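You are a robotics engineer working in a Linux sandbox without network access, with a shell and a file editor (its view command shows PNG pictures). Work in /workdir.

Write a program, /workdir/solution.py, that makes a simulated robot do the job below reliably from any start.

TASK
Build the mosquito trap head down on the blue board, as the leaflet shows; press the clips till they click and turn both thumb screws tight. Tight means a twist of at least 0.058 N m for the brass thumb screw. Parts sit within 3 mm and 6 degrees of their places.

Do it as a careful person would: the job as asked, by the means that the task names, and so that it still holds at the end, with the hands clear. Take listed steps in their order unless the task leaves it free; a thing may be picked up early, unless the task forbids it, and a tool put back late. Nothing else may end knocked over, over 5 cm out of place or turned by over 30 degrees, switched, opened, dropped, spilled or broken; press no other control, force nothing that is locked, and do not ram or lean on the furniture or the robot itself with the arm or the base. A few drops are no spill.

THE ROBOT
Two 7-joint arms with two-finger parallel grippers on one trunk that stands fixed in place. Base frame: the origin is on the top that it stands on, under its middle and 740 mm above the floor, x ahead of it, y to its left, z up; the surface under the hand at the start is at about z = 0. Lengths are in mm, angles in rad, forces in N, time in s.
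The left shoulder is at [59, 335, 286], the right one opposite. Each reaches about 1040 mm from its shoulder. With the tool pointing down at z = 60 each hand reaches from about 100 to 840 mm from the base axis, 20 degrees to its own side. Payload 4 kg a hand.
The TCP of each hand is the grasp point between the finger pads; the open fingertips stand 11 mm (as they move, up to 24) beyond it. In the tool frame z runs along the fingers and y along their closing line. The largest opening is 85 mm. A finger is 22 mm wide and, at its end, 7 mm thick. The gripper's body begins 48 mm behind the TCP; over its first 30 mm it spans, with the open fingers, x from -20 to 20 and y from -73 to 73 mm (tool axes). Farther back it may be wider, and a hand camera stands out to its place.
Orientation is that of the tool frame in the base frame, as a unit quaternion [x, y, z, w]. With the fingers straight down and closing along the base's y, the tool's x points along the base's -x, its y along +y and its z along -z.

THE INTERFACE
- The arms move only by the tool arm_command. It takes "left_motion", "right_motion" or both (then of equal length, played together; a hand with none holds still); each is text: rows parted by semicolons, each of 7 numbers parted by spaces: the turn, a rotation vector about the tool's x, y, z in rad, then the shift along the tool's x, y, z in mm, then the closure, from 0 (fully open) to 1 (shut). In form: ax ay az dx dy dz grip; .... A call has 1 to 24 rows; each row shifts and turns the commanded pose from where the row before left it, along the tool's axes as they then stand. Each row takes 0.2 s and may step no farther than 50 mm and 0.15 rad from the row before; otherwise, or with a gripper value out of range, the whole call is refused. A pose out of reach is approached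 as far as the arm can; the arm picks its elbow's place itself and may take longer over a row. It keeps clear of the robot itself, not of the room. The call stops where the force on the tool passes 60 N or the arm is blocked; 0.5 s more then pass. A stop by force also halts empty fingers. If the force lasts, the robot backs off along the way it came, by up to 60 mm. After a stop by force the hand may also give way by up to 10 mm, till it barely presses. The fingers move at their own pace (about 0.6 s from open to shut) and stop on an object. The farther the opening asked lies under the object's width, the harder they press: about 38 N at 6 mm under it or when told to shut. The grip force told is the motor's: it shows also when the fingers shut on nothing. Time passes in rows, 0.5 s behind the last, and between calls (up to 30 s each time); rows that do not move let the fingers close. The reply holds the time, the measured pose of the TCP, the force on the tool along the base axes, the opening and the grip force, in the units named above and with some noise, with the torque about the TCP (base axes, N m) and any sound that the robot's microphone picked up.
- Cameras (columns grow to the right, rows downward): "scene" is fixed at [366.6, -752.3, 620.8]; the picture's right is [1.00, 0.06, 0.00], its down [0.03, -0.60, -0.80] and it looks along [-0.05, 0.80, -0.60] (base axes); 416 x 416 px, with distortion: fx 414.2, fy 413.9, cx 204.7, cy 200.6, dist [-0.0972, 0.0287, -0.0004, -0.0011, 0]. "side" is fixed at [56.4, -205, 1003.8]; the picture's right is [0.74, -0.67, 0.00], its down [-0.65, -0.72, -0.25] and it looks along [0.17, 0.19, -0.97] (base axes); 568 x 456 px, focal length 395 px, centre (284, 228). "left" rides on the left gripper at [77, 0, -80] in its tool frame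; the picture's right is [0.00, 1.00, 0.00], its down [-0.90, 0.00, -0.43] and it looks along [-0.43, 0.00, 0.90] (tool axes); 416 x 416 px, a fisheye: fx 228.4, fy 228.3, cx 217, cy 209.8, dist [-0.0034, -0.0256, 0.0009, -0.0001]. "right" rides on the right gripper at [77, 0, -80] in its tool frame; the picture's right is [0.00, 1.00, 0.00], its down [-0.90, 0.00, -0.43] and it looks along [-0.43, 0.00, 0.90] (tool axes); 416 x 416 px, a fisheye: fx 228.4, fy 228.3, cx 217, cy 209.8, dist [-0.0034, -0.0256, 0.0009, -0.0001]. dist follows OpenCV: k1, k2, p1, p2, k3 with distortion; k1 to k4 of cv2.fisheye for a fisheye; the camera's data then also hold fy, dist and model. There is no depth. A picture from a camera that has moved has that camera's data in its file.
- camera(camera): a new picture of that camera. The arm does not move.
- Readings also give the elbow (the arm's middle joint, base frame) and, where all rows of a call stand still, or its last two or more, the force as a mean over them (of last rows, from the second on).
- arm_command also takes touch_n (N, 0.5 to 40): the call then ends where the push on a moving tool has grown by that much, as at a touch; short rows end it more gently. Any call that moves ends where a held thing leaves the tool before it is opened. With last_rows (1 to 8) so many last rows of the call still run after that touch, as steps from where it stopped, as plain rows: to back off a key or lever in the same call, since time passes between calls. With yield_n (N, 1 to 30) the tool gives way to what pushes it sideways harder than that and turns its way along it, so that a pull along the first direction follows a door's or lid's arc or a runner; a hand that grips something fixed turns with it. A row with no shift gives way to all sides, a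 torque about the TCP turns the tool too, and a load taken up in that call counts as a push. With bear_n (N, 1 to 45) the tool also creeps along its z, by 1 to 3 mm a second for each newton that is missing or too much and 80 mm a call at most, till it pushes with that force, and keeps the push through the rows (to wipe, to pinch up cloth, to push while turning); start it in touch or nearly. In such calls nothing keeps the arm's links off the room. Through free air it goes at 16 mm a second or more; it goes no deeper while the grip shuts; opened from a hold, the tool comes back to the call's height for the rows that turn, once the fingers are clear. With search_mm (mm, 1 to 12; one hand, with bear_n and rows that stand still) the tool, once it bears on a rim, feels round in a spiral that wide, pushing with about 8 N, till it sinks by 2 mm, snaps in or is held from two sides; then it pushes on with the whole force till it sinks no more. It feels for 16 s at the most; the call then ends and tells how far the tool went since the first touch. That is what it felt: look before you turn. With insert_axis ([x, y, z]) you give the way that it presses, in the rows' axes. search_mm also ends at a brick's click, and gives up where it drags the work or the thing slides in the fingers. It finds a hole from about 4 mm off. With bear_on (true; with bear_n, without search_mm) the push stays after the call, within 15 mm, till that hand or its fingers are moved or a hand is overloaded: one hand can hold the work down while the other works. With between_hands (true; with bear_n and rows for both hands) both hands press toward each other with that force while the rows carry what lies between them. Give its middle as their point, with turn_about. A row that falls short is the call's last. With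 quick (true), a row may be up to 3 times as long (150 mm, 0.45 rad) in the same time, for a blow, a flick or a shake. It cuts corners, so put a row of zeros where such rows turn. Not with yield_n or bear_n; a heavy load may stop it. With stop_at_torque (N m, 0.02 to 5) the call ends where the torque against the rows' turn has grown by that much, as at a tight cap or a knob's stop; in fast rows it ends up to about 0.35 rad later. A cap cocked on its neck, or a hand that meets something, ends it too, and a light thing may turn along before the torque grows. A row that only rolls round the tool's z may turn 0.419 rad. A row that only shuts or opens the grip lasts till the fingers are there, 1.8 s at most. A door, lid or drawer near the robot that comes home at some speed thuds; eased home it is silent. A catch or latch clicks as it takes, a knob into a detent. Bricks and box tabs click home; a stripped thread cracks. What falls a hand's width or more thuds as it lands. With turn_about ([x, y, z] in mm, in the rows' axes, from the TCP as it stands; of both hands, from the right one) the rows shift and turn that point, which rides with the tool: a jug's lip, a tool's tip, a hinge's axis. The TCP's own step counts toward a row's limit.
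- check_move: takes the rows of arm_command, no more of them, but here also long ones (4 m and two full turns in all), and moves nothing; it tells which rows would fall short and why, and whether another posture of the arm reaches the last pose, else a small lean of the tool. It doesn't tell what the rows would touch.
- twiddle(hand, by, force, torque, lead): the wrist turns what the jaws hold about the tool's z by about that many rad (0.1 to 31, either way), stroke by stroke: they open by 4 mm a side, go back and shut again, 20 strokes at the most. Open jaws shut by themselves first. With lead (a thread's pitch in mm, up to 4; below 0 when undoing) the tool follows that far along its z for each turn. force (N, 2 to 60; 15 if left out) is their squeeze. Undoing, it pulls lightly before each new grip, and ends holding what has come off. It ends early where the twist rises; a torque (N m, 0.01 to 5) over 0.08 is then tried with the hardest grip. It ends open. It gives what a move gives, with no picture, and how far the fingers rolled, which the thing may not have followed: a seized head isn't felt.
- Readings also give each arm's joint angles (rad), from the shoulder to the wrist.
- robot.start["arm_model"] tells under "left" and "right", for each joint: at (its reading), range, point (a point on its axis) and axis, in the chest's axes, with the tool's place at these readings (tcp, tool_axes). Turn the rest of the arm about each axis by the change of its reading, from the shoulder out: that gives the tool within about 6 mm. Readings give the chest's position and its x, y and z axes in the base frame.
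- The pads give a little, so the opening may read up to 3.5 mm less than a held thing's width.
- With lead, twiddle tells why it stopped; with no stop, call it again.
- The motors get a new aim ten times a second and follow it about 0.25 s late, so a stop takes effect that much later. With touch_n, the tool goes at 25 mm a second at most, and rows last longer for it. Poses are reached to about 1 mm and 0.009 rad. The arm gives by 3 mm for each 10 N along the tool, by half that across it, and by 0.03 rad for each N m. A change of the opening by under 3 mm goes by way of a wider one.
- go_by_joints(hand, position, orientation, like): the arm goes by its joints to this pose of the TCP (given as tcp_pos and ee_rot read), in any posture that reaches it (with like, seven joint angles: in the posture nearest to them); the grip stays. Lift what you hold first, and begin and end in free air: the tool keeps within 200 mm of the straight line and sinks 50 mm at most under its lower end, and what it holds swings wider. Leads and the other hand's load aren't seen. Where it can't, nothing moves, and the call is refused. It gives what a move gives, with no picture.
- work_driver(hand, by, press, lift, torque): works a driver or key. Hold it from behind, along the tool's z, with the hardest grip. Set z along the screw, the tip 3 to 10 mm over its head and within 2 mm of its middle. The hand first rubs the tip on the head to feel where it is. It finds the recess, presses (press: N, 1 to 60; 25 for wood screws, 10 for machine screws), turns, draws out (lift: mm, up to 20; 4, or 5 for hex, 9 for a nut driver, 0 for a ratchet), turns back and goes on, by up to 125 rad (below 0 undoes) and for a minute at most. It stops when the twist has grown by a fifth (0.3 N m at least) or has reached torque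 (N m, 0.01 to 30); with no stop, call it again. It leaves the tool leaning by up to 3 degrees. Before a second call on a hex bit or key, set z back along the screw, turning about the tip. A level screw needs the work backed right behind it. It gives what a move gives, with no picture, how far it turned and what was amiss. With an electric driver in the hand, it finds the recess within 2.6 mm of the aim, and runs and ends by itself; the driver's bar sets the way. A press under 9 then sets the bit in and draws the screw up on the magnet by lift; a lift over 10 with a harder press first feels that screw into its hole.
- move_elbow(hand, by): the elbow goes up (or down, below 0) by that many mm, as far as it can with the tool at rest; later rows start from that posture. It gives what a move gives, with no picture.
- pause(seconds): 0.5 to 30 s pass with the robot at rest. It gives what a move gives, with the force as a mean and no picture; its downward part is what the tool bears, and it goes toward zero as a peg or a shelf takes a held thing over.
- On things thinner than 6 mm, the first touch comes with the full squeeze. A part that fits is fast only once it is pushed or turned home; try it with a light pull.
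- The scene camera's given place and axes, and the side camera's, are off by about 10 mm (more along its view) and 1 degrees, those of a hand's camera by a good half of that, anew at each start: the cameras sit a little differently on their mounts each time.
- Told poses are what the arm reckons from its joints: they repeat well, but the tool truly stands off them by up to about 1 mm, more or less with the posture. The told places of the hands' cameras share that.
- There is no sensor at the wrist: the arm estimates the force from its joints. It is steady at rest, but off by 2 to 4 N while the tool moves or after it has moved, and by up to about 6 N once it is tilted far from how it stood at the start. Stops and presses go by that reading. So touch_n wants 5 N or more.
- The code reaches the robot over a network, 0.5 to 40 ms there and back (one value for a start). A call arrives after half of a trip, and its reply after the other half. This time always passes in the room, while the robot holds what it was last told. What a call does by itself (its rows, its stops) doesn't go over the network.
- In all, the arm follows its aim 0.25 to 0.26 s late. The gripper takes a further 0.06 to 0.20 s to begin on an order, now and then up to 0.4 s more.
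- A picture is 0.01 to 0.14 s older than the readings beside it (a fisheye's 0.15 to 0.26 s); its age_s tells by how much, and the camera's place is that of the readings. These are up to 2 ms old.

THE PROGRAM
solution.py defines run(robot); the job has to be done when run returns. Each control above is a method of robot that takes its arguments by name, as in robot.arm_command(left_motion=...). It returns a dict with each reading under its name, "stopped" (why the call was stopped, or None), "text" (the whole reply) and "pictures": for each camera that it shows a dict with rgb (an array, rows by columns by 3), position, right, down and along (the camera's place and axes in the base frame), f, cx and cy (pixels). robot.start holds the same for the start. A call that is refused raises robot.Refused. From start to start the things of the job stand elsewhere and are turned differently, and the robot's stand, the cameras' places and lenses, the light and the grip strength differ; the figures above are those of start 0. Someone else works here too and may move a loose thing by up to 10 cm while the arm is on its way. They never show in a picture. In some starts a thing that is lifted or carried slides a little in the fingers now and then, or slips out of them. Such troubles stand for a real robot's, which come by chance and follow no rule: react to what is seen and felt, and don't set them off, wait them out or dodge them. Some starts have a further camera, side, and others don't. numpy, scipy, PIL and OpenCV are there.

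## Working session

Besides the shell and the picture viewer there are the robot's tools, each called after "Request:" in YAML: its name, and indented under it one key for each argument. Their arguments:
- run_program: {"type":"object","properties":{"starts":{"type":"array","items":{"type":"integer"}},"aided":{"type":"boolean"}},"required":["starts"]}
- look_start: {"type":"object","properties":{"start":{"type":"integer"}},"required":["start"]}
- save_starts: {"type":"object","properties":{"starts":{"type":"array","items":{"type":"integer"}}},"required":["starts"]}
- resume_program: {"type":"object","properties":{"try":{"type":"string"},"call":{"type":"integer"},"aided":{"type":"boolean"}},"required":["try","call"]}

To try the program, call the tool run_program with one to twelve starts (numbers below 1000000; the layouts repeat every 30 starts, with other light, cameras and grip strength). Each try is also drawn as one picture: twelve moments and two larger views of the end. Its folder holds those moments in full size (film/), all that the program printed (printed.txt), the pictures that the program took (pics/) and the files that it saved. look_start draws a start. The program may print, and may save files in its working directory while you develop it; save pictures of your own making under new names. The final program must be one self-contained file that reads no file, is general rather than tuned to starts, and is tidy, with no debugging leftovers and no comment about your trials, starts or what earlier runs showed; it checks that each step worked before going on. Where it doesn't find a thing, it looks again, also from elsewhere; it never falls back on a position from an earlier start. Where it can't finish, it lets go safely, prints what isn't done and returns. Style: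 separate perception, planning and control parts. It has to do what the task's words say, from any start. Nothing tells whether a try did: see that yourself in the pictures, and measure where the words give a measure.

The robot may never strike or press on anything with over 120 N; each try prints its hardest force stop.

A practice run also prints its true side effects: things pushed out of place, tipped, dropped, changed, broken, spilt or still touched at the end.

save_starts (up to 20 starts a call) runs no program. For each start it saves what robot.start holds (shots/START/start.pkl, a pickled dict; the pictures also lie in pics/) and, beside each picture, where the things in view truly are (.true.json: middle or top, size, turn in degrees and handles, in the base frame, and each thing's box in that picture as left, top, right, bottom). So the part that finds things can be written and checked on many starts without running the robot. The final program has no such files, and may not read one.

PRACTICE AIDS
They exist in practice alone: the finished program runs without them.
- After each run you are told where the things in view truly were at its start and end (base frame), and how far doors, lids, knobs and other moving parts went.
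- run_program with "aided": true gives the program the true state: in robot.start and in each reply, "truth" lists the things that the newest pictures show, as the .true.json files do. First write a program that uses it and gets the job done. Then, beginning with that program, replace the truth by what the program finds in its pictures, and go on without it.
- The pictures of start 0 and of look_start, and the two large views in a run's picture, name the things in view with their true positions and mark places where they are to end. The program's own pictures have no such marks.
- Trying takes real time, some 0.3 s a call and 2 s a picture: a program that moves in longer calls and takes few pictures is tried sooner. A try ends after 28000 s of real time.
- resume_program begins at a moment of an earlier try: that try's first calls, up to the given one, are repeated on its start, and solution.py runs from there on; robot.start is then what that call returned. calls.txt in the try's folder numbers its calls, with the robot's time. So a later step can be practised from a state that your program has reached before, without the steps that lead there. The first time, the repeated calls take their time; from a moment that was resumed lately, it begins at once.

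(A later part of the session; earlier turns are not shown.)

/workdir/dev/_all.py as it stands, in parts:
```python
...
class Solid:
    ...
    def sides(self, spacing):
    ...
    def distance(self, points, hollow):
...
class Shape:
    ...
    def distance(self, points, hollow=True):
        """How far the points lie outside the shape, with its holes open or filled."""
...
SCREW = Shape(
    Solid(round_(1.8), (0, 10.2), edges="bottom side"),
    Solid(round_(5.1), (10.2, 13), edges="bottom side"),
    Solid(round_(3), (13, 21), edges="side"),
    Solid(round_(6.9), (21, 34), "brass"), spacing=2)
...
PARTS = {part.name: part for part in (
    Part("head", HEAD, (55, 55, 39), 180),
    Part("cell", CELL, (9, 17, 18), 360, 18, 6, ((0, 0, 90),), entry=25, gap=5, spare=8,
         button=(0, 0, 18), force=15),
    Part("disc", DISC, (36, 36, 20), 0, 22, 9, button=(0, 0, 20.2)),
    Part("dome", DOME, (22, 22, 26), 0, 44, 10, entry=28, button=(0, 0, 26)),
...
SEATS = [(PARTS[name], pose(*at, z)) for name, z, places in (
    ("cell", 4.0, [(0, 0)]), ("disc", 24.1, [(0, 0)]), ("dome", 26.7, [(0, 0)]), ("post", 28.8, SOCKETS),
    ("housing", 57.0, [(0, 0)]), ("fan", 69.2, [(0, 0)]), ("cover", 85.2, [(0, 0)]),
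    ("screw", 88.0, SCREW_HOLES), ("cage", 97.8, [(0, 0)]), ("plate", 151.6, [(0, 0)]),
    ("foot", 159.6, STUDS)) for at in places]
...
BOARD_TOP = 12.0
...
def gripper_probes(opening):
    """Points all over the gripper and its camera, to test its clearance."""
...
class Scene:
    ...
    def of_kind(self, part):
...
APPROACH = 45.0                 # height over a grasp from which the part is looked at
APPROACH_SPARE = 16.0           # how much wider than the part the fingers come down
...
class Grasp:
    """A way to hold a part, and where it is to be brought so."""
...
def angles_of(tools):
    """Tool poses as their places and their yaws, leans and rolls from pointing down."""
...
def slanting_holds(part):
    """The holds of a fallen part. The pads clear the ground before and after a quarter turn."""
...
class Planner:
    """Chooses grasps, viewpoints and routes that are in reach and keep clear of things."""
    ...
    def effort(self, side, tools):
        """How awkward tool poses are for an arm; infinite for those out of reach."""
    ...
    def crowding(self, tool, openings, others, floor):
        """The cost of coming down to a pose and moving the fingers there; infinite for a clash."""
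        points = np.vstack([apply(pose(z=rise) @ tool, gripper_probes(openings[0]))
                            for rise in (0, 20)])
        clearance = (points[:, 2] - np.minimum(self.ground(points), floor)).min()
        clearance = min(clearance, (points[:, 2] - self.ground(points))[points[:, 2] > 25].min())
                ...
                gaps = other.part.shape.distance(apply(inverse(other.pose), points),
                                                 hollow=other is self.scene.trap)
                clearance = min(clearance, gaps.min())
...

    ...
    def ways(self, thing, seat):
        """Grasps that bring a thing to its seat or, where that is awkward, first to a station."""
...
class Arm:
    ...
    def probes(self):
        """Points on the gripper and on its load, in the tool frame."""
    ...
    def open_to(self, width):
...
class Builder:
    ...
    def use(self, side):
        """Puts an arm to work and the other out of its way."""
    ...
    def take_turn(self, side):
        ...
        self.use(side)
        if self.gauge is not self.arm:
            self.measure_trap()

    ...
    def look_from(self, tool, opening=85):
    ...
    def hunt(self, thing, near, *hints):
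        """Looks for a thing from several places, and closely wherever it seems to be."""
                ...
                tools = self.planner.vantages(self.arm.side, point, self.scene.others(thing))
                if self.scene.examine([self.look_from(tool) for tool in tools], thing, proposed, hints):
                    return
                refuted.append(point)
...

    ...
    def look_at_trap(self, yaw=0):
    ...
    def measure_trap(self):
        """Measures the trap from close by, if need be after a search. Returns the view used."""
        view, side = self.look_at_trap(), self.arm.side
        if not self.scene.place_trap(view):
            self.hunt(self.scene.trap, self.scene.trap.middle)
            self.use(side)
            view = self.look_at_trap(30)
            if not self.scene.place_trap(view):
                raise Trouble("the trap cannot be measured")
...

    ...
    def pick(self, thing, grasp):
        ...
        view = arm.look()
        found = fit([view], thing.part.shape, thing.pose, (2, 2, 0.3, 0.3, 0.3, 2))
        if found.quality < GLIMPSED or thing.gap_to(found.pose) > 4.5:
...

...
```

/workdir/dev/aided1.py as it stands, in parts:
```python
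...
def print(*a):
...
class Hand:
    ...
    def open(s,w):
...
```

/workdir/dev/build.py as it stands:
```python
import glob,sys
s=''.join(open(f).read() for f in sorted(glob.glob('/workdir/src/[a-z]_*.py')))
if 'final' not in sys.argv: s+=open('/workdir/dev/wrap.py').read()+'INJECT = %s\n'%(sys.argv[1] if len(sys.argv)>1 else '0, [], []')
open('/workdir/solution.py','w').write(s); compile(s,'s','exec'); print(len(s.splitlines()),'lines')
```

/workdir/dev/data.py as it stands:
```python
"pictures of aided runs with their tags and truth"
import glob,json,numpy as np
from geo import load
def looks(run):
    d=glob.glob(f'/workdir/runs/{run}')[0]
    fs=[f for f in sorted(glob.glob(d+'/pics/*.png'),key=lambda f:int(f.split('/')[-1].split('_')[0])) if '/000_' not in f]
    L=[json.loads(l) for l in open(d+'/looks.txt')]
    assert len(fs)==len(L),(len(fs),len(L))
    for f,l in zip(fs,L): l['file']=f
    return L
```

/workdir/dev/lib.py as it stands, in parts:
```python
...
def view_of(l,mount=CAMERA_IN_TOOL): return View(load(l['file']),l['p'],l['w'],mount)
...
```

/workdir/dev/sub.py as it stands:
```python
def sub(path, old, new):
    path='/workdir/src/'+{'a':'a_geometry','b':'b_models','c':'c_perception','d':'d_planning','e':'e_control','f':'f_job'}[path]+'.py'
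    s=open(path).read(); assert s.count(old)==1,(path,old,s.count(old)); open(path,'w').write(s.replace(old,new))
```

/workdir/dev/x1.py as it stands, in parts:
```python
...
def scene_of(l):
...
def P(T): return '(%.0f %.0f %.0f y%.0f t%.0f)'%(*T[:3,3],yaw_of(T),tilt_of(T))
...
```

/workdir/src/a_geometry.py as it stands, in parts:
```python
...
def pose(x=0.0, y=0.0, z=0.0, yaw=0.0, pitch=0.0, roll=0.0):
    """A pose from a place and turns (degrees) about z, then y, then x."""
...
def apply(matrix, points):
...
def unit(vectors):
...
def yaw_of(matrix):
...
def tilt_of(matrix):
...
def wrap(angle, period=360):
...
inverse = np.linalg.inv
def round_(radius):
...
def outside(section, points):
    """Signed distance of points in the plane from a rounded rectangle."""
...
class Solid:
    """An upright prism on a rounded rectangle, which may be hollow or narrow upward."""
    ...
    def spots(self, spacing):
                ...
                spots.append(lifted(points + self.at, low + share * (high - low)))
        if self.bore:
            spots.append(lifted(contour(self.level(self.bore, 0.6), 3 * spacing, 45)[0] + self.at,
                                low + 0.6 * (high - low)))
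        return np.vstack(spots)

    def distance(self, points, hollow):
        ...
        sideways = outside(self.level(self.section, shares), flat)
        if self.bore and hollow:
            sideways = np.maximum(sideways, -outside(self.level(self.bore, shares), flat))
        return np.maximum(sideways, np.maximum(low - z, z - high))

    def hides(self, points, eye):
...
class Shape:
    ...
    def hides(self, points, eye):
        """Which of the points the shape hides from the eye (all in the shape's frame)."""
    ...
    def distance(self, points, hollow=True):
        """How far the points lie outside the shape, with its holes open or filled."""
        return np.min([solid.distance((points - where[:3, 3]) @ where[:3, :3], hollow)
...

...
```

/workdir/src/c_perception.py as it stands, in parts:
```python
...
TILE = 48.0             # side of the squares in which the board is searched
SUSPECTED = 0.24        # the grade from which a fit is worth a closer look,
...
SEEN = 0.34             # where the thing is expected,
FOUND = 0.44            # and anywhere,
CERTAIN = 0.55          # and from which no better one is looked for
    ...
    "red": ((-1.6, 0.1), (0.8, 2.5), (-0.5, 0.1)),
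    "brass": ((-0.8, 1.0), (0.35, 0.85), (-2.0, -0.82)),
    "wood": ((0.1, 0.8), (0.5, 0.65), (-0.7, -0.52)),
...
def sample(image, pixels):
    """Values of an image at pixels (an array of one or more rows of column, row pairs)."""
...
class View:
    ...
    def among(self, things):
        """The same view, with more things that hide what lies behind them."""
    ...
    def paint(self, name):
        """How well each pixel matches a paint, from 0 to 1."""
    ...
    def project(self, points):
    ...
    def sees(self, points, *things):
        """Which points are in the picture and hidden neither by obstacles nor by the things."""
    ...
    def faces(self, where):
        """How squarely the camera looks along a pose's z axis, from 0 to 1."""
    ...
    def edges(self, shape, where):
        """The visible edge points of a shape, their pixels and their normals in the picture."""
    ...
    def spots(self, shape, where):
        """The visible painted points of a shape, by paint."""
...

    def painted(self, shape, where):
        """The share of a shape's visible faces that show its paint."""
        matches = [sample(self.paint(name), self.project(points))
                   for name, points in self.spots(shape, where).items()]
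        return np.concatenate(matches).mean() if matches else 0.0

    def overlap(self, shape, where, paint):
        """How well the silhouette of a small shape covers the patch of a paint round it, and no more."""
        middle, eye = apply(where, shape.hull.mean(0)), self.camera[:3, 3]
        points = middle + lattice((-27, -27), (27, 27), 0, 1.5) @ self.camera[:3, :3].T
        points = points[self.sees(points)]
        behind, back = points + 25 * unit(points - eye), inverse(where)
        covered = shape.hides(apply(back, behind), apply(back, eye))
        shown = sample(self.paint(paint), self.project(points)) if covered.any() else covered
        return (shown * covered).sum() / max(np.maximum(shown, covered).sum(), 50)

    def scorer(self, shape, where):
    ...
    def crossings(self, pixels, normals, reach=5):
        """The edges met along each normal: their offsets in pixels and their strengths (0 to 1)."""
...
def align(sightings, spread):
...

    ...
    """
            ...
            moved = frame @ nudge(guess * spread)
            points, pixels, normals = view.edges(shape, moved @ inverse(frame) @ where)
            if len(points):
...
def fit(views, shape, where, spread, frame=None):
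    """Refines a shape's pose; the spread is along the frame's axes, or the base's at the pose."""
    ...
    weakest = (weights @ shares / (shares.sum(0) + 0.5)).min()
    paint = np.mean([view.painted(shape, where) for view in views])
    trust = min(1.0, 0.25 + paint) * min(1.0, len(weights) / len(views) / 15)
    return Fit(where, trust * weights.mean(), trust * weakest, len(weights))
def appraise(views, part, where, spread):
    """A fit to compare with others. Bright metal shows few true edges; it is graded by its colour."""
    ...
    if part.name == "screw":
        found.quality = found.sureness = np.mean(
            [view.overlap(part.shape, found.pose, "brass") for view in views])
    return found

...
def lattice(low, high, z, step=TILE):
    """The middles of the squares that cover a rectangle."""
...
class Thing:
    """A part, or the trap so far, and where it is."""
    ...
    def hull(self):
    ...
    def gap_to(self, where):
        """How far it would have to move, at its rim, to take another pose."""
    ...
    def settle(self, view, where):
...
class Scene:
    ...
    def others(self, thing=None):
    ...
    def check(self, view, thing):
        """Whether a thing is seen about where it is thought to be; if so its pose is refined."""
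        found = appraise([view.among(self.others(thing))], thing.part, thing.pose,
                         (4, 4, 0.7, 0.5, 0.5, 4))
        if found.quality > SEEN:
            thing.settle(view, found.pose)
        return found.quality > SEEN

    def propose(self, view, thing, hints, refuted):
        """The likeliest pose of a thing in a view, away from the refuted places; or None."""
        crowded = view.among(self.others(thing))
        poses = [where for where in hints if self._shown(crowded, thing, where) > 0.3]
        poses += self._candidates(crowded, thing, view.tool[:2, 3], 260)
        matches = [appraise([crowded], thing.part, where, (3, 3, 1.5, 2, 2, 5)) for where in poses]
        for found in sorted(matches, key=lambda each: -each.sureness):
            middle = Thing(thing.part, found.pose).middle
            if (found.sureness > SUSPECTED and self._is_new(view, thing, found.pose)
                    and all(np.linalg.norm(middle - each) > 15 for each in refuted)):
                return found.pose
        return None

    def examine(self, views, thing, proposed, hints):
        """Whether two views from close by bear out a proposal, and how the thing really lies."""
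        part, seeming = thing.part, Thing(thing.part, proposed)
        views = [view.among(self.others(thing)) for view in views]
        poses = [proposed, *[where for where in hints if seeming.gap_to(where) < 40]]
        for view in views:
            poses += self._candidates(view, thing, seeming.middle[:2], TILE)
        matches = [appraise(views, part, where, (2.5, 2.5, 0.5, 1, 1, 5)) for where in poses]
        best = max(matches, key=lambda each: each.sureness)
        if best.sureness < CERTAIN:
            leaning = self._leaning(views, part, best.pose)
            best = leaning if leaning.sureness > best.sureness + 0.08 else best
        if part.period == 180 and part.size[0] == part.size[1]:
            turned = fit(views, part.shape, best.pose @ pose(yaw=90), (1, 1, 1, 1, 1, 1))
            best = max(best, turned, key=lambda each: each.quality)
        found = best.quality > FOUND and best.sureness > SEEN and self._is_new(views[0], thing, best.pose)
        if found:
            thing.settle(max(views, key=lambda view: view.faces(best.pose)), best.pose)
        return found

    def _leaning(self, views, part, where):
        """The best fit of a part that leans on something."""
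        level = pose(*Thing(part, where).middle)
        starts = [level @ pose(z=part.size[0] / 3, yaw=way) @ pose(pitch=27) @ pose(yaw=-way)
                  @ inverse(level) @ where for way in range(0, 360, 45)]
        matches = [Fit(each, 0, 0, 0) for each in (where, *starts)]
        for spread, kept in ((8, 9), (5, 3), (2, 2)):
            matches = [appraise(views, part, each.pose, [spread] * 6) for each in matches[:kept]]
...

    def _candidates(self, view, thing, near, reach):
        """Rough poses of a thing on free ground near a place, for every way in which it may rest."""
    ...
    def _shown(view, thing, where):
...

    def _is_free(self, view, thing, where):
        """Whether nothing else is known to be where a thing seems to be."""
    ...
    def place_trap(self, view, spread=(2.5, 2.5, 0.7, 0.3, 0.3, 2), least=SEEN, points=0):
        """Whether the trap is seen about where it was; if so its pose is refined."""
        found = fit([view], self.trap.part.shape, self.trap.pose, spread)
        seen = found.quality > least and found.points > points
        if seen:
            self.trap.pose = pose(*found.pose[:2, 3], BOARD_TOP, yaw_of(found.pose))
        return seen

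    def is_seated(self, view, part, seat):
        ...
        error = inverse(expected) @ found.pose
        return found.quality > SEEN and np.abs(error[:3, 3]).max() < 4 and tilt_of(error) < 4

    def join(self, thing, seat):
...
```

View /workdir/v.png

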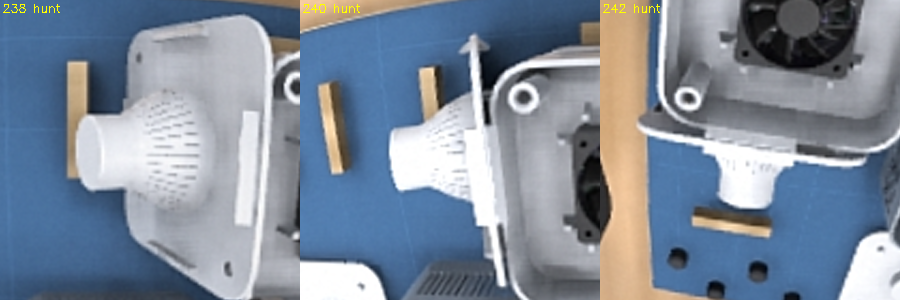

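```bash
cd /workdir/dev; cat > e6.py <<'EOF'
from sub import sub
# --- filled trap for the gripper's body
sub('a','''        if self.bore and hollow:
            sideways = np.maximum(sideways, -outside(self.level(self.bore, shares), flat))
''','''        if self.bore:
            within = -outside(self.level(self.bore, shares), flat)
            sideways = np.where(hollow, np.maximum(sideways, within), sideways)
''')
sub('a','"""How far the points lie outside the shape, with its holes open or filled."""','"""How far the points lie outside the shape; for each its holes count as open or filled."""')
sub('d','''        points = np.vstack([apply(pose(z=rise) @ tool, gripper_probes(openings[0]))
                            for rise in (0, 20)])
''','''        probes = gripper_probes(openings[0])
        points = np.vstack([apply(pose(z=rise) @ tool, probes) for rise in (0, 20)])
        on_finger = np.tile(probes[:, 2] > -40, 2)      # only the fingers may reach into the trap
''')
sub('d','hollow=other is self.scene.trap)','hollow=on_finger & (other is self.scene.trap))')
# --- screw model
sub('b','''    Solid(round_(1.8), (0, 10.2), edges="bottom side"),''','''    Solid(round_(2), (0, 10.2), edges="bottom side"),''')
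sub('b','''Solid(round_(3), (13, 21), edges="side"),''','''Solid(round_(3.6), (13, 21), "brass", edges="side"),''')
sub('c','"brass": ((-0.8, 1.0),','"brass": ((-1.5, 1.0),')
# --- pooled paint and overlap
sub('c','''    def painted(self, shape, where):
        """The share of a shape's visible faces that show its paint."""
        matches = [sample(self.paint(name), self.project(points))
                   for name, points in self.spots(shape, where).items()]
        return np.concatenate(matches).mean() if matches else 0.0

    def overlap(self, shape, where, paint):
        """How well the silhouette of a small shape covers the patch of a paint round it, and no more."""
        middle, eye = apply(where, shape.hull.mean(0)), self.camera[:3, 3]
        points = middle + lattice((-27, -27), (27, 27), 0, 1.5) @ self.camera[:3, :3].T
        points = points[self.sees(points)]
        behind, back = points + 25 * unit(points - eye), inverse(where)
        covered = shape.hides(apply(back, behind), apply(back, eye))
        shown = sample(self.paint(paint), self.project(points)) if covered.any() else covered
        return (shown * covered).sum() / max(np.maximum(shown, covered).sum(), 50)
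''','''    def painted(self, shape, where):
        """For each visible painted point of a shape, how well the picture shows its paint."""
        return [match for name, points in self.spots(shape, where).items()
                for match in sample(self.paint(name), self.project(points))]

    def silhouette(self, shape, where, paint):
        """For sight lines round a small shape: whether they meet it, and whether they show a paint."""
        middle, eye, back = apply(where, shape.hull.mean(0)), self.camera[:3, 3], inverse(where)
        points = middle + lattice((-27, -27), (27, 27), 0, 1.5) @ self.camera[:3, :3].T
        met = shape.hides(apply(back, points + 25 * unit(points - eye)), apply(back, eye))
        return np.array([met, sample(self.paint(paint), self.project(points))]) * self.sees(points)
''')
sub('c','''    paint = np.mean([view.painted(shape, where) for view in views])
''','''    paint = np.mean([match for view in views for match in view.painted(shape, where)] or 0)
''')
sub('c','''        found.quality = found.sureness = np.mean(
            [view.overlap(part.shape, found.pose, "brass") for view in views])
''','''        both = np.hstack([view.silhouette(part.shape, found.pose, "brass") for view in views])
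        found.quality = found.sureness = both.min(0).sum() / max(both.max(0).sum(), 50)
''')
sub('c','''        """Whether a thing is seen about where it is thought to be; if so its pose is refined."""
        found = appraise([view.among(self.others(thing))], thing.part, thing.pose,
                         (4, 4, 0.7, 0.5, 0.5, 4))
        if found.quality > SEEN:
            thing.settle(view, found.pose)
        return found.quality > SEEN
''','''        """Whether a thing may still be where it was. If it is seen there, its pose is refined."""
        view = view.among(self.others(thing))
        if self._shown(view, thing, thing.pose) < 0.25:
            return True
        found = appraise([view], thing.part, thing.pose, (4, 4, 0.7, 0.5, 0.5, 4))
        if found.quality > SEEN:
            thing.settle(view, found.pose)
        return found.quality > SEEN
''')
s=open('/workdir/src/c_perception.py').read()
a=s.index('    def propose('); b=s.index('    def _candidates(')
s=s[:a]+'''    def propose(self, view, thing, hints, refuted):
        """The likeliest pose of a thing in a view, away from the refuted places; or None."""
        view = view.among(self.others(thing))
        poses = [where for where in hints if self._shown(view, thing, where) > 0.3]
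        poses += self._candidates(view, thing, view.tool[:2, 3], 260)
        for found in self._ranked([view], thing, poses, (3, 3, 1.5, 2, 2, 5)):
            middle = Thing(thing.part, found.pose).middle
            if found.sureness > SUSPECTED and all(np.linalg.norm(middle - each) > 15 for each in refuted):
                return found.pose
        return None

    def examine(self, views, thing, proposed, hints):
        """Whether views from several sides bear out a proposal; if so, how the thing really lies."""
        part, seeming = thing.part, Thing(thing.part, proposed)
        views = [view.among(self.others(thing)) for view in views]
        poses = [proposed, *[where for where in hints if seeming.gap_to(where) < 40]]
        for view in views[-2:]:
            poses += self._candidates(view, thing, seeming.middle[:2], TILE)
        best = self._ranked(views, thing, poses, (2.5, 2.5, 0.5, 1, 1, 5))[0]
        if best.sureness < CERTAIN:
            leaning = self._leaning(views, thing, best.pose)
            best = leaning if leaning.sureness > best.sureness + 0.08 else best
        if part.period == 180 and part.size[0] == part.size[1]:
            turned = self._ranked(views, thing, [best.pose @ pose(yaw=90)], [1] * 6)[0]
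            best = max(best, turned, key=lambda each: each.quality)
        found = best.quality > FOUND and best.sureness > SEEN
        if found:
            thing.settle(max(views[-2:], key=lambda view: view.faces(best.pose)), best.pose)
        return found

    def _ranked(self, views, thing, poses, spread):
        """The fits of a thing from several rough poses, the surest first."""
        matches = [appraise(views, thing.part, where, spread) for where in poses]
        for found in matches:
            if found.sureness > SUSPECTED and (not self._is_new(views[-1], thing, found.pose)
                                               or self._shows_through(views[-1], thing.part, found.pose)):
                found.quality = found.sureness = 0.0
        return sorted(matches, key=lambda each: -each.sureness)

    def _leaning(self, views, thing, where):
        """The best fit of a thing that leans on something."""
        level = pose(*Thing(thing.part, where).middle)
        poses = [where] + [level @ pose(z=thing.part.size[0] / 3, yaw=way) @ pose(pitch=27)
                           @ pose(yaw=-way) @ inverse(level) @ where for way in range(0, 360, 45)]
        for spread, kept in ((8, 9), (5, 3), (2, 2)):
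            matches = self._ranked(views, thing, poses[:kept], [spread] * 6)
            poses = [found.pose for found in matches]
        return matches[0]

'''+s[b:]
open('/workdir/src/c_perception.py','w').write(s)
sub('c','''    def _is_free(self, view, thing, where):''','''    def _shows_through(self, view, part, where):
        """Whether edges of the trap are seen that a part in some pose would hide."""
        if not self.trap or part is self.trap.part:
            return False
        points, pixels, normals = view.ignoring(self.trap).edges(self.trap.part.shape, self.trap.pose)
        back = inverse(where)
        hidden = part.shape.hides(apply(back, points), apply(back, view.camera[:3, 3]))
        return hidden.sum() > 10 and (view.crossings(pixels[hidden], normals[hidden], 2)[1].max(1).sum()
                                      > 0.5 * (hidden.sum() + 10))

    def _is_free(self, view, thing, where):''')
sub('c','view.ignoring(self.trap).edges(','view.edges(')
sub('c','''        found = fit([view], self.trap.part.shape, self.trap.pose, spread)
        seen = found.quality > least and found.points > points
        if seen:
            self.trap.pose = pose(*found.pose[:2, 3], BOARD_TOP, yaw_of(found.pose))
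        return seen
''','''        shape = self.trap.part.shape
        top = pose(z=shape.hull[:, 2].max() - 10)       # near what is measured and what is fitted next
        found = fit([view], shape, self.trap.pose, spread, self.trap.pose @ top)
        seen = found.quality > least and found.points > points
        if seen:
            self.trap.pose = pose(*(found.pose @ top)[:2, 3], BOARD_TOP, yaw_of(found.pose))
        return seen

    def is_covered(self):
        """Whether a loose part hides the trap from above."""
        return any(np.linalg.norm((thing.middle - self.trap.middle)[:2]) < thing.part.size[0]
                   for thing in self.loose)
''')
sub('c','''        return found.quality > SEEN and np.abs(error[:3, 3]).max() < 4 and tilt_of(error) < 4
''','''        return (found.quality > SEEN and np.abs(error[:3, 3]).max() < 4 and tilt_of(error) < 4
                and not self._shows_through(view, part, expected))
''')
sub('f','''                if self.scene.examine([self.look_from(tool) for tool in tools], thing, proposed, hints):
''','''                if self.scene.examine([view, *map(self.look_from, tools)], thing, proposed, hints):
''')
sub('f','''        view, side = self.look_at_trap(), self.arm.side
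        if not self.scene.place_trap(view):
            self.hunt(self.scene.trap, self.scene.trap.middle)
            self.use(side)
            view = self.look_at_trap(30)
''','''        trap, side, view = self.scene.trap, self.arm.side, self.look_at_trap()
        if not self.scene.place_trap(view):
            yaw = yaw_of(trap.pose)
            self.hunt(trap, trap.middle)
            trap.pose = pose(*trap.pose[:3, 3], yaw + wrap(yaw_of(trap.pose) - yaw, 90))
            self.use(side)
            view = self.look_at_trap(30)
''')
sub('f','''        if self.gauge is not self.arm:
''','''        if self.gauge is not self.arm and not self.scene.is_covered():
''')
sub('f','found = fit([view], thing.part.shape, thing.pose, (2, 2, 0.3, 0.3, 0.3, 2))','found = appraise([view], thing.part, thing.pose, (2, 2, 0.3, 0.3, 0.3, 2))')
EOF
python e6.py; grep -n "def hides" -A8 ../src/a_geometry.py | head -12; cat > x8.py <<'EOF'
from lib import *
from x1 import scene_of,P
part=PARTS['screw']
for run in ('030_start4','027_start2','027_start5','027_start9','027_start3','030_start8'):
  out=[]
  for l in [l for l in looks(run) if l['tag'] in('pick','approach') and l['known']['n'] in (8,9)][:8]:
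    v=view_of(l,np.array(l['mount'])); T=min([np.array(T) for n,T in l['known']['loose'] if n=='screw'],key=lambda T:np.linalg.norm(T[:2,3]-l['p'][:2]))
    sp=(2,2,.3,.3,.3,2) if l['tag']=='pick' else (4,4,.7,.5,.5,4)
    f=appraise([v],part,T,sp); out.append('%s %s %.2f/%.2f'%(l['tag'][0],(f.pose-T)[:2,3].round(1),f.quality,fit([v],part.shape,T,sp).quality))
  print(run,' '.join(out))
EOF
python x8.py; grep -h "FIT pick screw" ../runs/027_start{2,5,9,3}/log.txt | cut -d' ' -f9-
```

```text
167:    def hides(self, points, eye):
168-        low, high = self.heights
169-        middle = np.array([*self.at, (low + high) / 2])
170-        half = np.array([*self.section[:2], (high - low) / 2]) - 0.1
171-        rays = eye - points + 1e-9
172-        ends = (middle - half - points) / rays, (middle + half - points) / rays
173-        enter, leave = np.maximum(np.minimum(*ends).max(1), 0), np.maximum(*ends).min(1)
174-        met = enter < leave
175-        if met.any():
--
227:    def hides(self, points, eye):
228-        """Which of the points the shape hides from the eye (all in the shape's frame)."""
030_start4 a [-1.1  1.2] 0.82/0.56 p [0.8 0.2] 0.80/0.41 a [-0.4  0.3] 0.83/0.49 p [-0.1 -1.8] 0.79/0.31 a [-0.4 -0.2] 0.83/0.41 p [0.2 0.3] 0.84/0.33 a [0.3 0.2] 0.79/0.45 p [-0.1  0.4] 0.84/0.28
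027_start2 a [1.6 0.5] 0.87/0.59 p [1.6 0.1] 0.85/0.39 a [2.3 1.8] 0.85/0.64 p [1.3 0.2] 0.84/0.46
027_start5 a [ 0.7 -1.2] 0.83/0.63 p [ 1.4 -0.2] 0.85/0.37 a [ 0.6 -0.1] 0.82/0.65 p [0.6 0.5] 0.85/0.38
027_start9 a [ 0.9 -0.4] 0.84/0.52 p [ 1.  -0.1] 0.82/0.41 a [ 0.7 -2.8] 0.81/0.61 p [0.4 0.4] 0.83/0.41
027_start3 a [ 0.9 -1.5] 0.84/0.64 p [ 1.  -0.5] 0.84/0.42 a [3.5 1.8] 0.82/0.52 p [ 1.1 -0.2] 0.82/0.43
030_start8 a [0.3 1.5] 0.84/0.52 p [ 0.5 -0.1] 0.81/0.38 a [ 1.2 -0.7] 0.81/0.53 p [0.8 0.3] 0.84/0.41
d [1.6 0.2 0.1] s0.33 p0 n57 q0.39
d [1.3 0.2 0.1] s0.38 p0 n61 q0.44
d [ 1.4 -0.2 -0. ] s0.31 p0 n58 q0.38
d [ 0.8 0.5 -0. ] s0.34 p0 n54 q0.43
d [ 1. -0. -0.] s0.38 p0 n58 q0.41
d [ 0.5 0.4 -0. ] s0.35 p0 n53 q0.43
d [ 1. -0.5 -0.1] s0.37 p0 n62 q0.42
d [ 1.1 -0.2 -0. ] s0.39 p0 n60 q0.45
```

```bash
cd /workdir/dev; cat > x9.py <<'EOF'
from lib import *
from x1 import scene_of,P
SHO={1:np.array([59,335,286.]),-1:np.array([59,-335,286.])}
r=[]
for run in sorted(glob.glob('/workdir/runs/0[23][7890]_start*')):
    run=run.split('/')[-1]
    if run<'027': continue
    L=[l for l in looks(run) if l['tag']=='look_at_trap' and l['known']['n']==7]
    if L and any(l['known']['n']==8 for l in looks(run)):
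        l=L[-1]; sc=scene_of(l); view=view_of(l,np.array(l['mount'])); part,seat=SEATS[7]
        points,pixels,normals=view.edges(sc.trap.part.shape,sc.trap.pose); back=inverse(sc.trap.pose@seat)
        h=part.shape.hides(apply(back,points),apply(back,view.camera[:3,3])); r.append(view.crossings(pixels[h],normals[h],2)[1].max(1).sum()/(h.sum()+10))
print(np.array(r))
l=[l for l in looks('030_start2') if l['tag']=='hunt' and l['known']['n']==9][4]; sc=scene_of(l); pl=Planner(SHO,sc); t=sc.of_kind(PARTS['screw'])[0]; print(P(t.pose),t.middle)
tools=np.array([h[0] for h in slanting_holds(t.part)]); picks=t.pose@tools
for side in (1,-1):
    e=pl.effort(side,picks)
    for p,c in zip(picks,e):
        if np.isfinite(c) and abs(angles_of(p)[5])<8:
            pts=apply(p,gripper_probes(30)); d=sc.trap.part.shape.distance(apply(inverse(sc.trap.pose),pts),False)
            print(side,angles_of(p).round(),'%.1f'%c,pl.crowding(p,(30,14),sc.others(t),12),gripper_probes(30)[d.argmin()].round(),d.min().round(1))
EOF
python x9.py
```

```text
[0.38 0.47 0.41 0.43 0.41 0.37 0.39 0.38 0.35 0.4  0.37 0.39 0.4  0.39 0.41 0.41 0.34]
(361 -36 18 y-65 t90) [353.48 -20.4   18.16]
1 [346.  -5.  39. -65. -30.   0.] 3.3 inf [-11. -22.  24.] -8.5
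1 [348. -10.  39. -65. -15.   0.] 2.8 inf [-20. -48. -48.] -9.5
1 [351. -15.  37. -65.  -0.   0.] 2.3 inf [-11. -22.  12.] -9.0
1 [358. -29.  35. -65.  45.   0.] 4.8 inf [  7. -36. -70.] -8.5
1 [346.  -5.  39. 115.  30.  -0.] 2.0 inf [11. 22. 24.] -8.5
1 [348. -10.  39. 115.  15.  -0.] 1.5 inf [ 20.  48. -48.] -9.5
1 [351. -15.  37. 115.  -0.   0.] 1.0 inf [11. 22. 12.] -9.0
1 [358. -29.  35. 115. -45.   0.] 3.4 inf [ -7.  36. -70.] -8.5
-1 [344.  -1.  34. -65. -60.   0.] 3.0 inf [ -5. -22.  24.] -5.6
-1 [345.  -2.  38. -65. -45.   0.] 2.2 inf [-11. -22.  24.] -7.1
-1 [346.  -5.  39. -65. -30.   0.] 1.5 inf [-11. -22.  24.] -8.5
-1 [348. -10.  39. -65. -15.   0.] 1.0 inf [-20. -48. -48.] -9.5
-1 [351. -15.  37. -65.  -0.   0.] 0.5 inf [-11. -22.  12.] -9.0
-1 [358. -29.  35. -65.  45.   0.] 2.0 inf [  7. -36. -70.] -8.5
-1 [358. -31.  32. -65.  60.   0.] 2.5 inf [-11. -22.  -6.] -9.7
```

```bash
cd /workdir/dev; cat > e7.py <<'EOF'
from sub import sub
sub('c','> 0.5 * (hidden.sum() + 10))','> 0.62 * (hidden.sum() + 5))')
sub('d','''        points = np.vstack([apply(pose(z=rise) @ tool, probes) for rise in (0, 20)])
        on_finger = np.tile(probes[:, 2] > -40, 2)      # only''','''        points = np.vstack([apply(pose(z=rise) @ tool, probes) for rise in (0, 20, APPROACH)])
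        on_finger = np.tile(probes[:, 2] > -40, 3)      # only''')
sub('d','''APPROACH_SPARE = 16.0           # how much wider than the part the fingers come down
''','''SPARES = ((16, 0), (6, 3.5))    # how much wider than the part the fingers may come down, and its cost
''')
sub('d','''    width: float            # between the pads
''','''    width: float            # between the pads
    opening: float          # of the fingers as they come down
''')
sub('d','''                at_pick[hold] = self.crowding(picks[hold], (width + APPROACH_SPARE, width), others, floor)
            cost += at_pick[hold]
''','''                at_pick[hold] = min((extra + self.crowding(picks[hold], (width + spare, width), others, floor),
                                     width + spare) for spare, extra in SPARES)
            cost, opening = cost + at_pick[hold][0], at_pick[hold][1]
''')
sub('d','''                rated.append((cost, Grasp(sides[arm], tools[hold], pinches[hold], width, goals[goal])))
''','''                grasp = Grasp(sides[arm], tools[hold], pinches[hold], width, opening, goals[goal])
                rated.append((cost, grasp))
''')
sub('f','''            openings = grasp.width + APPROACH_SPARE, grasp.width
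''','''            openings = grasp.opening, grasp.width
''')
sub('f','''            self.arm.open_to(openings[0])
            view = self.look_from(pose(z=APPROACH) @ thing.pose @ grasp.tool, openings[0])
''','''            self.arm.open_to(grasp.opening)
            view = self.look_from(pose(z=APPROACH) @ thing.pose @ grasp.tool, grasp.opening)
''')
EOF
python e7.py; cat > x10.py <<'EOF'
from lib import *
from x1 import scene_of,P
import time
SHO={1:np.array([59,335,286.]),-1:np.array([59,-335,286.])}
def plan(sc,t,n=1):
    pl=Planner(SHO,sc); t0=time.time(); seat=SEATS[len(sc.fitted)][1]
    return ['side %d open %.0f %s pick %s place %s'%(r.side,r.opening,'STAGED'*r.staged,angles_of(t.pose@r.tool).round(),angles_of(sc.trap.pose@r.goal@r.tool).round()) for r in islice(pl.ways(t,seat),n)],'%.1fs'%(time.time()-t0)
if __name__=='__main__':
    l=[l for l in looks('030_start2') if l['tag']=='hunt' and l['known']['n']==9][4]; sc=scene_of(l); print(plan(sc,sc.of_kind(PARTS['screw'])[0]))
    sc.of_kind(PARTS['screw'])[0].pose=pose(362,-35,46,roll=180); print(plan(sc,sc.of_kind(PARTS['screw'])[0]))
    l=[l for l in looks('030_start10') if l['tag']=='approach' and l['known']['n']==12][1]; sc=scene_of(l); t=max(sc.loose,key=lambda t:t.middle[1]); print(P(t.pose),plan(sc,t))
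    seen=set()
    for l in looks('027_start2'):
        if l['tag']=='approach' and l['known']['n'] not in seen:
            seen.add(l['known']['n']); sc=scene_of(l); part=SEATS[len(sc.fitted)][0]; t=min(sc.of_kind(part),key=lambda t:np.linalg.norm(t.middle[:2]-l['p'][:2])); print(part.name,*plan(sc,t))
EOF
python x10.py; grep -- "-- choose" ../runs/027_start2/log.txt | cut -c10-90
```

```text
([], '6.4s')
(['side -1 open 30 STAGED pick [379. -31.  39.  15.  45.  -0.] place [278.  78.  38.  -0. -45.   0.]'], '7.2s')
(223 -142 12 y-0 t0) (['side 1 open 32  pick [ 221. -142.   41.   15.  -10.    0.] place [ 260. -117.  204.   15.  -10.    0.]'], '1.2s')
cell ['side 1 open 34  pick [251. 151.  44.  90. -10.   0.] place [302. -81.  52.  90. -10.   0.]'] 0.1s
disc ['side 1 open 38  pick [332. 169.  44.   0.  -0.   0.] place [301. -79.  72.  -0.  -0.   0.]'] 0.1s
dome ['side 1 open 60  pick [473.  40.  43.   0.  -0.   0.] place [301. -79.  73.  -0.  -0.   0.]'] 0.1s
post ['side 1 open 30  pick [270. 232.  61.  -0.  10.   0.] place [ 304. -125.   92.   -0.   10.    0.]'] 0.1s
post ['side 1 open 30  pick [271. 277.  61.   0.  15.   0.] place [305. -33.  92.   0.  15.   0.]'] 0.1s
housing ['side 1 open 18  pick [447. 266.  61.  -0.  -0.   0.] place [302. -25. 120.  -0.  -0.   0.]'] 0.1s
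fan ['side 1 open 66  pick [362. 312.  37.  -0.  -0.   0.] place [302. -79. 109.   0.  -0.   0.]'] 0.1s
cover ['side -1 open 46  pick [ 280. -238.   81.    0.   10.    0.] place [301. -79. 167.   0.  10.   0.]'] 0.2s
screw ['side -1 open 30  pick [472. -69.  62.   0.  -0.   0.] place [ 258. -120.  151.    0.   -0.    0.]'] 0.1s
screw ['side -1 open 30  pick [472. -20.  62.  -0.  -0.   0.] place [339. -38. 151.  -0.  -0.   0.]'] 0.1s
cage ['side -1 open 18  pick [ 432. -124.   80.    0.   -0.    0.] place [300. -26. 181.  -0.  -0.   0.]'] 0.2s
plate ['side -1 open 52  pick [ 433. -321.   45.    0.   -0.    0.] place [298. -79. 200.  -1.  -0.   0.]'] 0.1s
foot ['side -1 open 32  pick [ 241. -333.   42.    0.   20.    0.] place [ 265. -116.  204.   -0.   20.    0.]'] 0.1s
foot ['side -1 open 32  pick [ 274. -369.   41.    0.   15.    0.] place [265. -42. 204.  -0.  15.   0.]'] 0.1s
foot ['side -1 open 32  pick [ 307. -334.   41.    0.   10.    0.] place [ 337. -116.  204.   -0.   10.    0.]'] 0.1s
foot ['side -1 open 32  pick [ 339. -369.   40.    0.   -0.    0.] place [335. -43. 202.  -0.  -0.   0.]'] 0.1s
 side 1 w18 pick [251. 151. 44. 90. -10. 0.] place [302. -81. 52. 90. -10. 0.] 0.
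 side 1 w18 pick [249. 150. 43. 90. -10. 0.] place [302. -81. 52. 90. -10. 0.] 0.
 side 1 w22 pick [332. 169. 44. 0. -0. 0.] place [301. -79. 72. -0. -0. 0.] 0.0s
 side 1 w44 pick [473. 40. 43. 0. -0. 0.] place [301. -79. 73. -0. -0. 0.] 0.0s
 side 1 w14 pick [270. 232. 61. -0. 10. 0.] place [ 304. -125. 92. -0. 10. 0.] 0.
 side 1 w14 pick [271. 277. 61. 0. 15. 0.] place [305. -33. 92. 0. 15. 0.] 0.0s
 side 1 w2 pick [447. 266. 61. -0. -0. 0.] place [302. -25. 120. -0. -0. 0.] 0.0s
 side 1 w50 pick [362. 312. 37. -0. -0. 0.] place [302. -79. 109. 0. -0. 0.] 0.0s
 side -1 w30 pick [ 280. -238. 81. 0. 10. 0.] place [301. -79. 167. 0. 10. 0.] 0.
 side -1 w14 pick [472. -69. 62. 0. -0. 0.] place [ 258. -120. 151. 0. -0. 0.] 0.
 side -1 w14 pick [472. -20. 62. -0. -0. 0.] place [339. -38. 151. -0. -0. 0.] 0.
 side -1 w2 pick [ 432. -124. 80. 0. -0. 0.] place [300. -26. 181. -0. -0. 0.] 0.
 side -1 w36 pick [ 433. -321. 45. 0. -0. 0.] place [298. -79. 200. -1. -0. 0.] 0
 side -1 w16 pick [ 241. -333. 42. 0. 20. 0.] place [ 265. -116. 204. -0. 20. 0.]
 side -1 w16 pick [ 274. -369. 41. 0. 15. 0.] place [265. -42. 204. -0. 15. 0.] 0
 side -1 w16 pick [ 307. -334. 41. 0. 10. 0.] place [ 337. -116. 204. -0. 10. 0.]
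 side -1 w16 pick [ 339. -369. 40. 0. -0. 0.] place [335. -43. 202. -0. -0. 0.] 0
```

```bash
cd /workdir/dev; python build.py "2, list(range(16)), [0.15,0.3,0.5,0.85,1.0]"
```

```text
1843 lines
```

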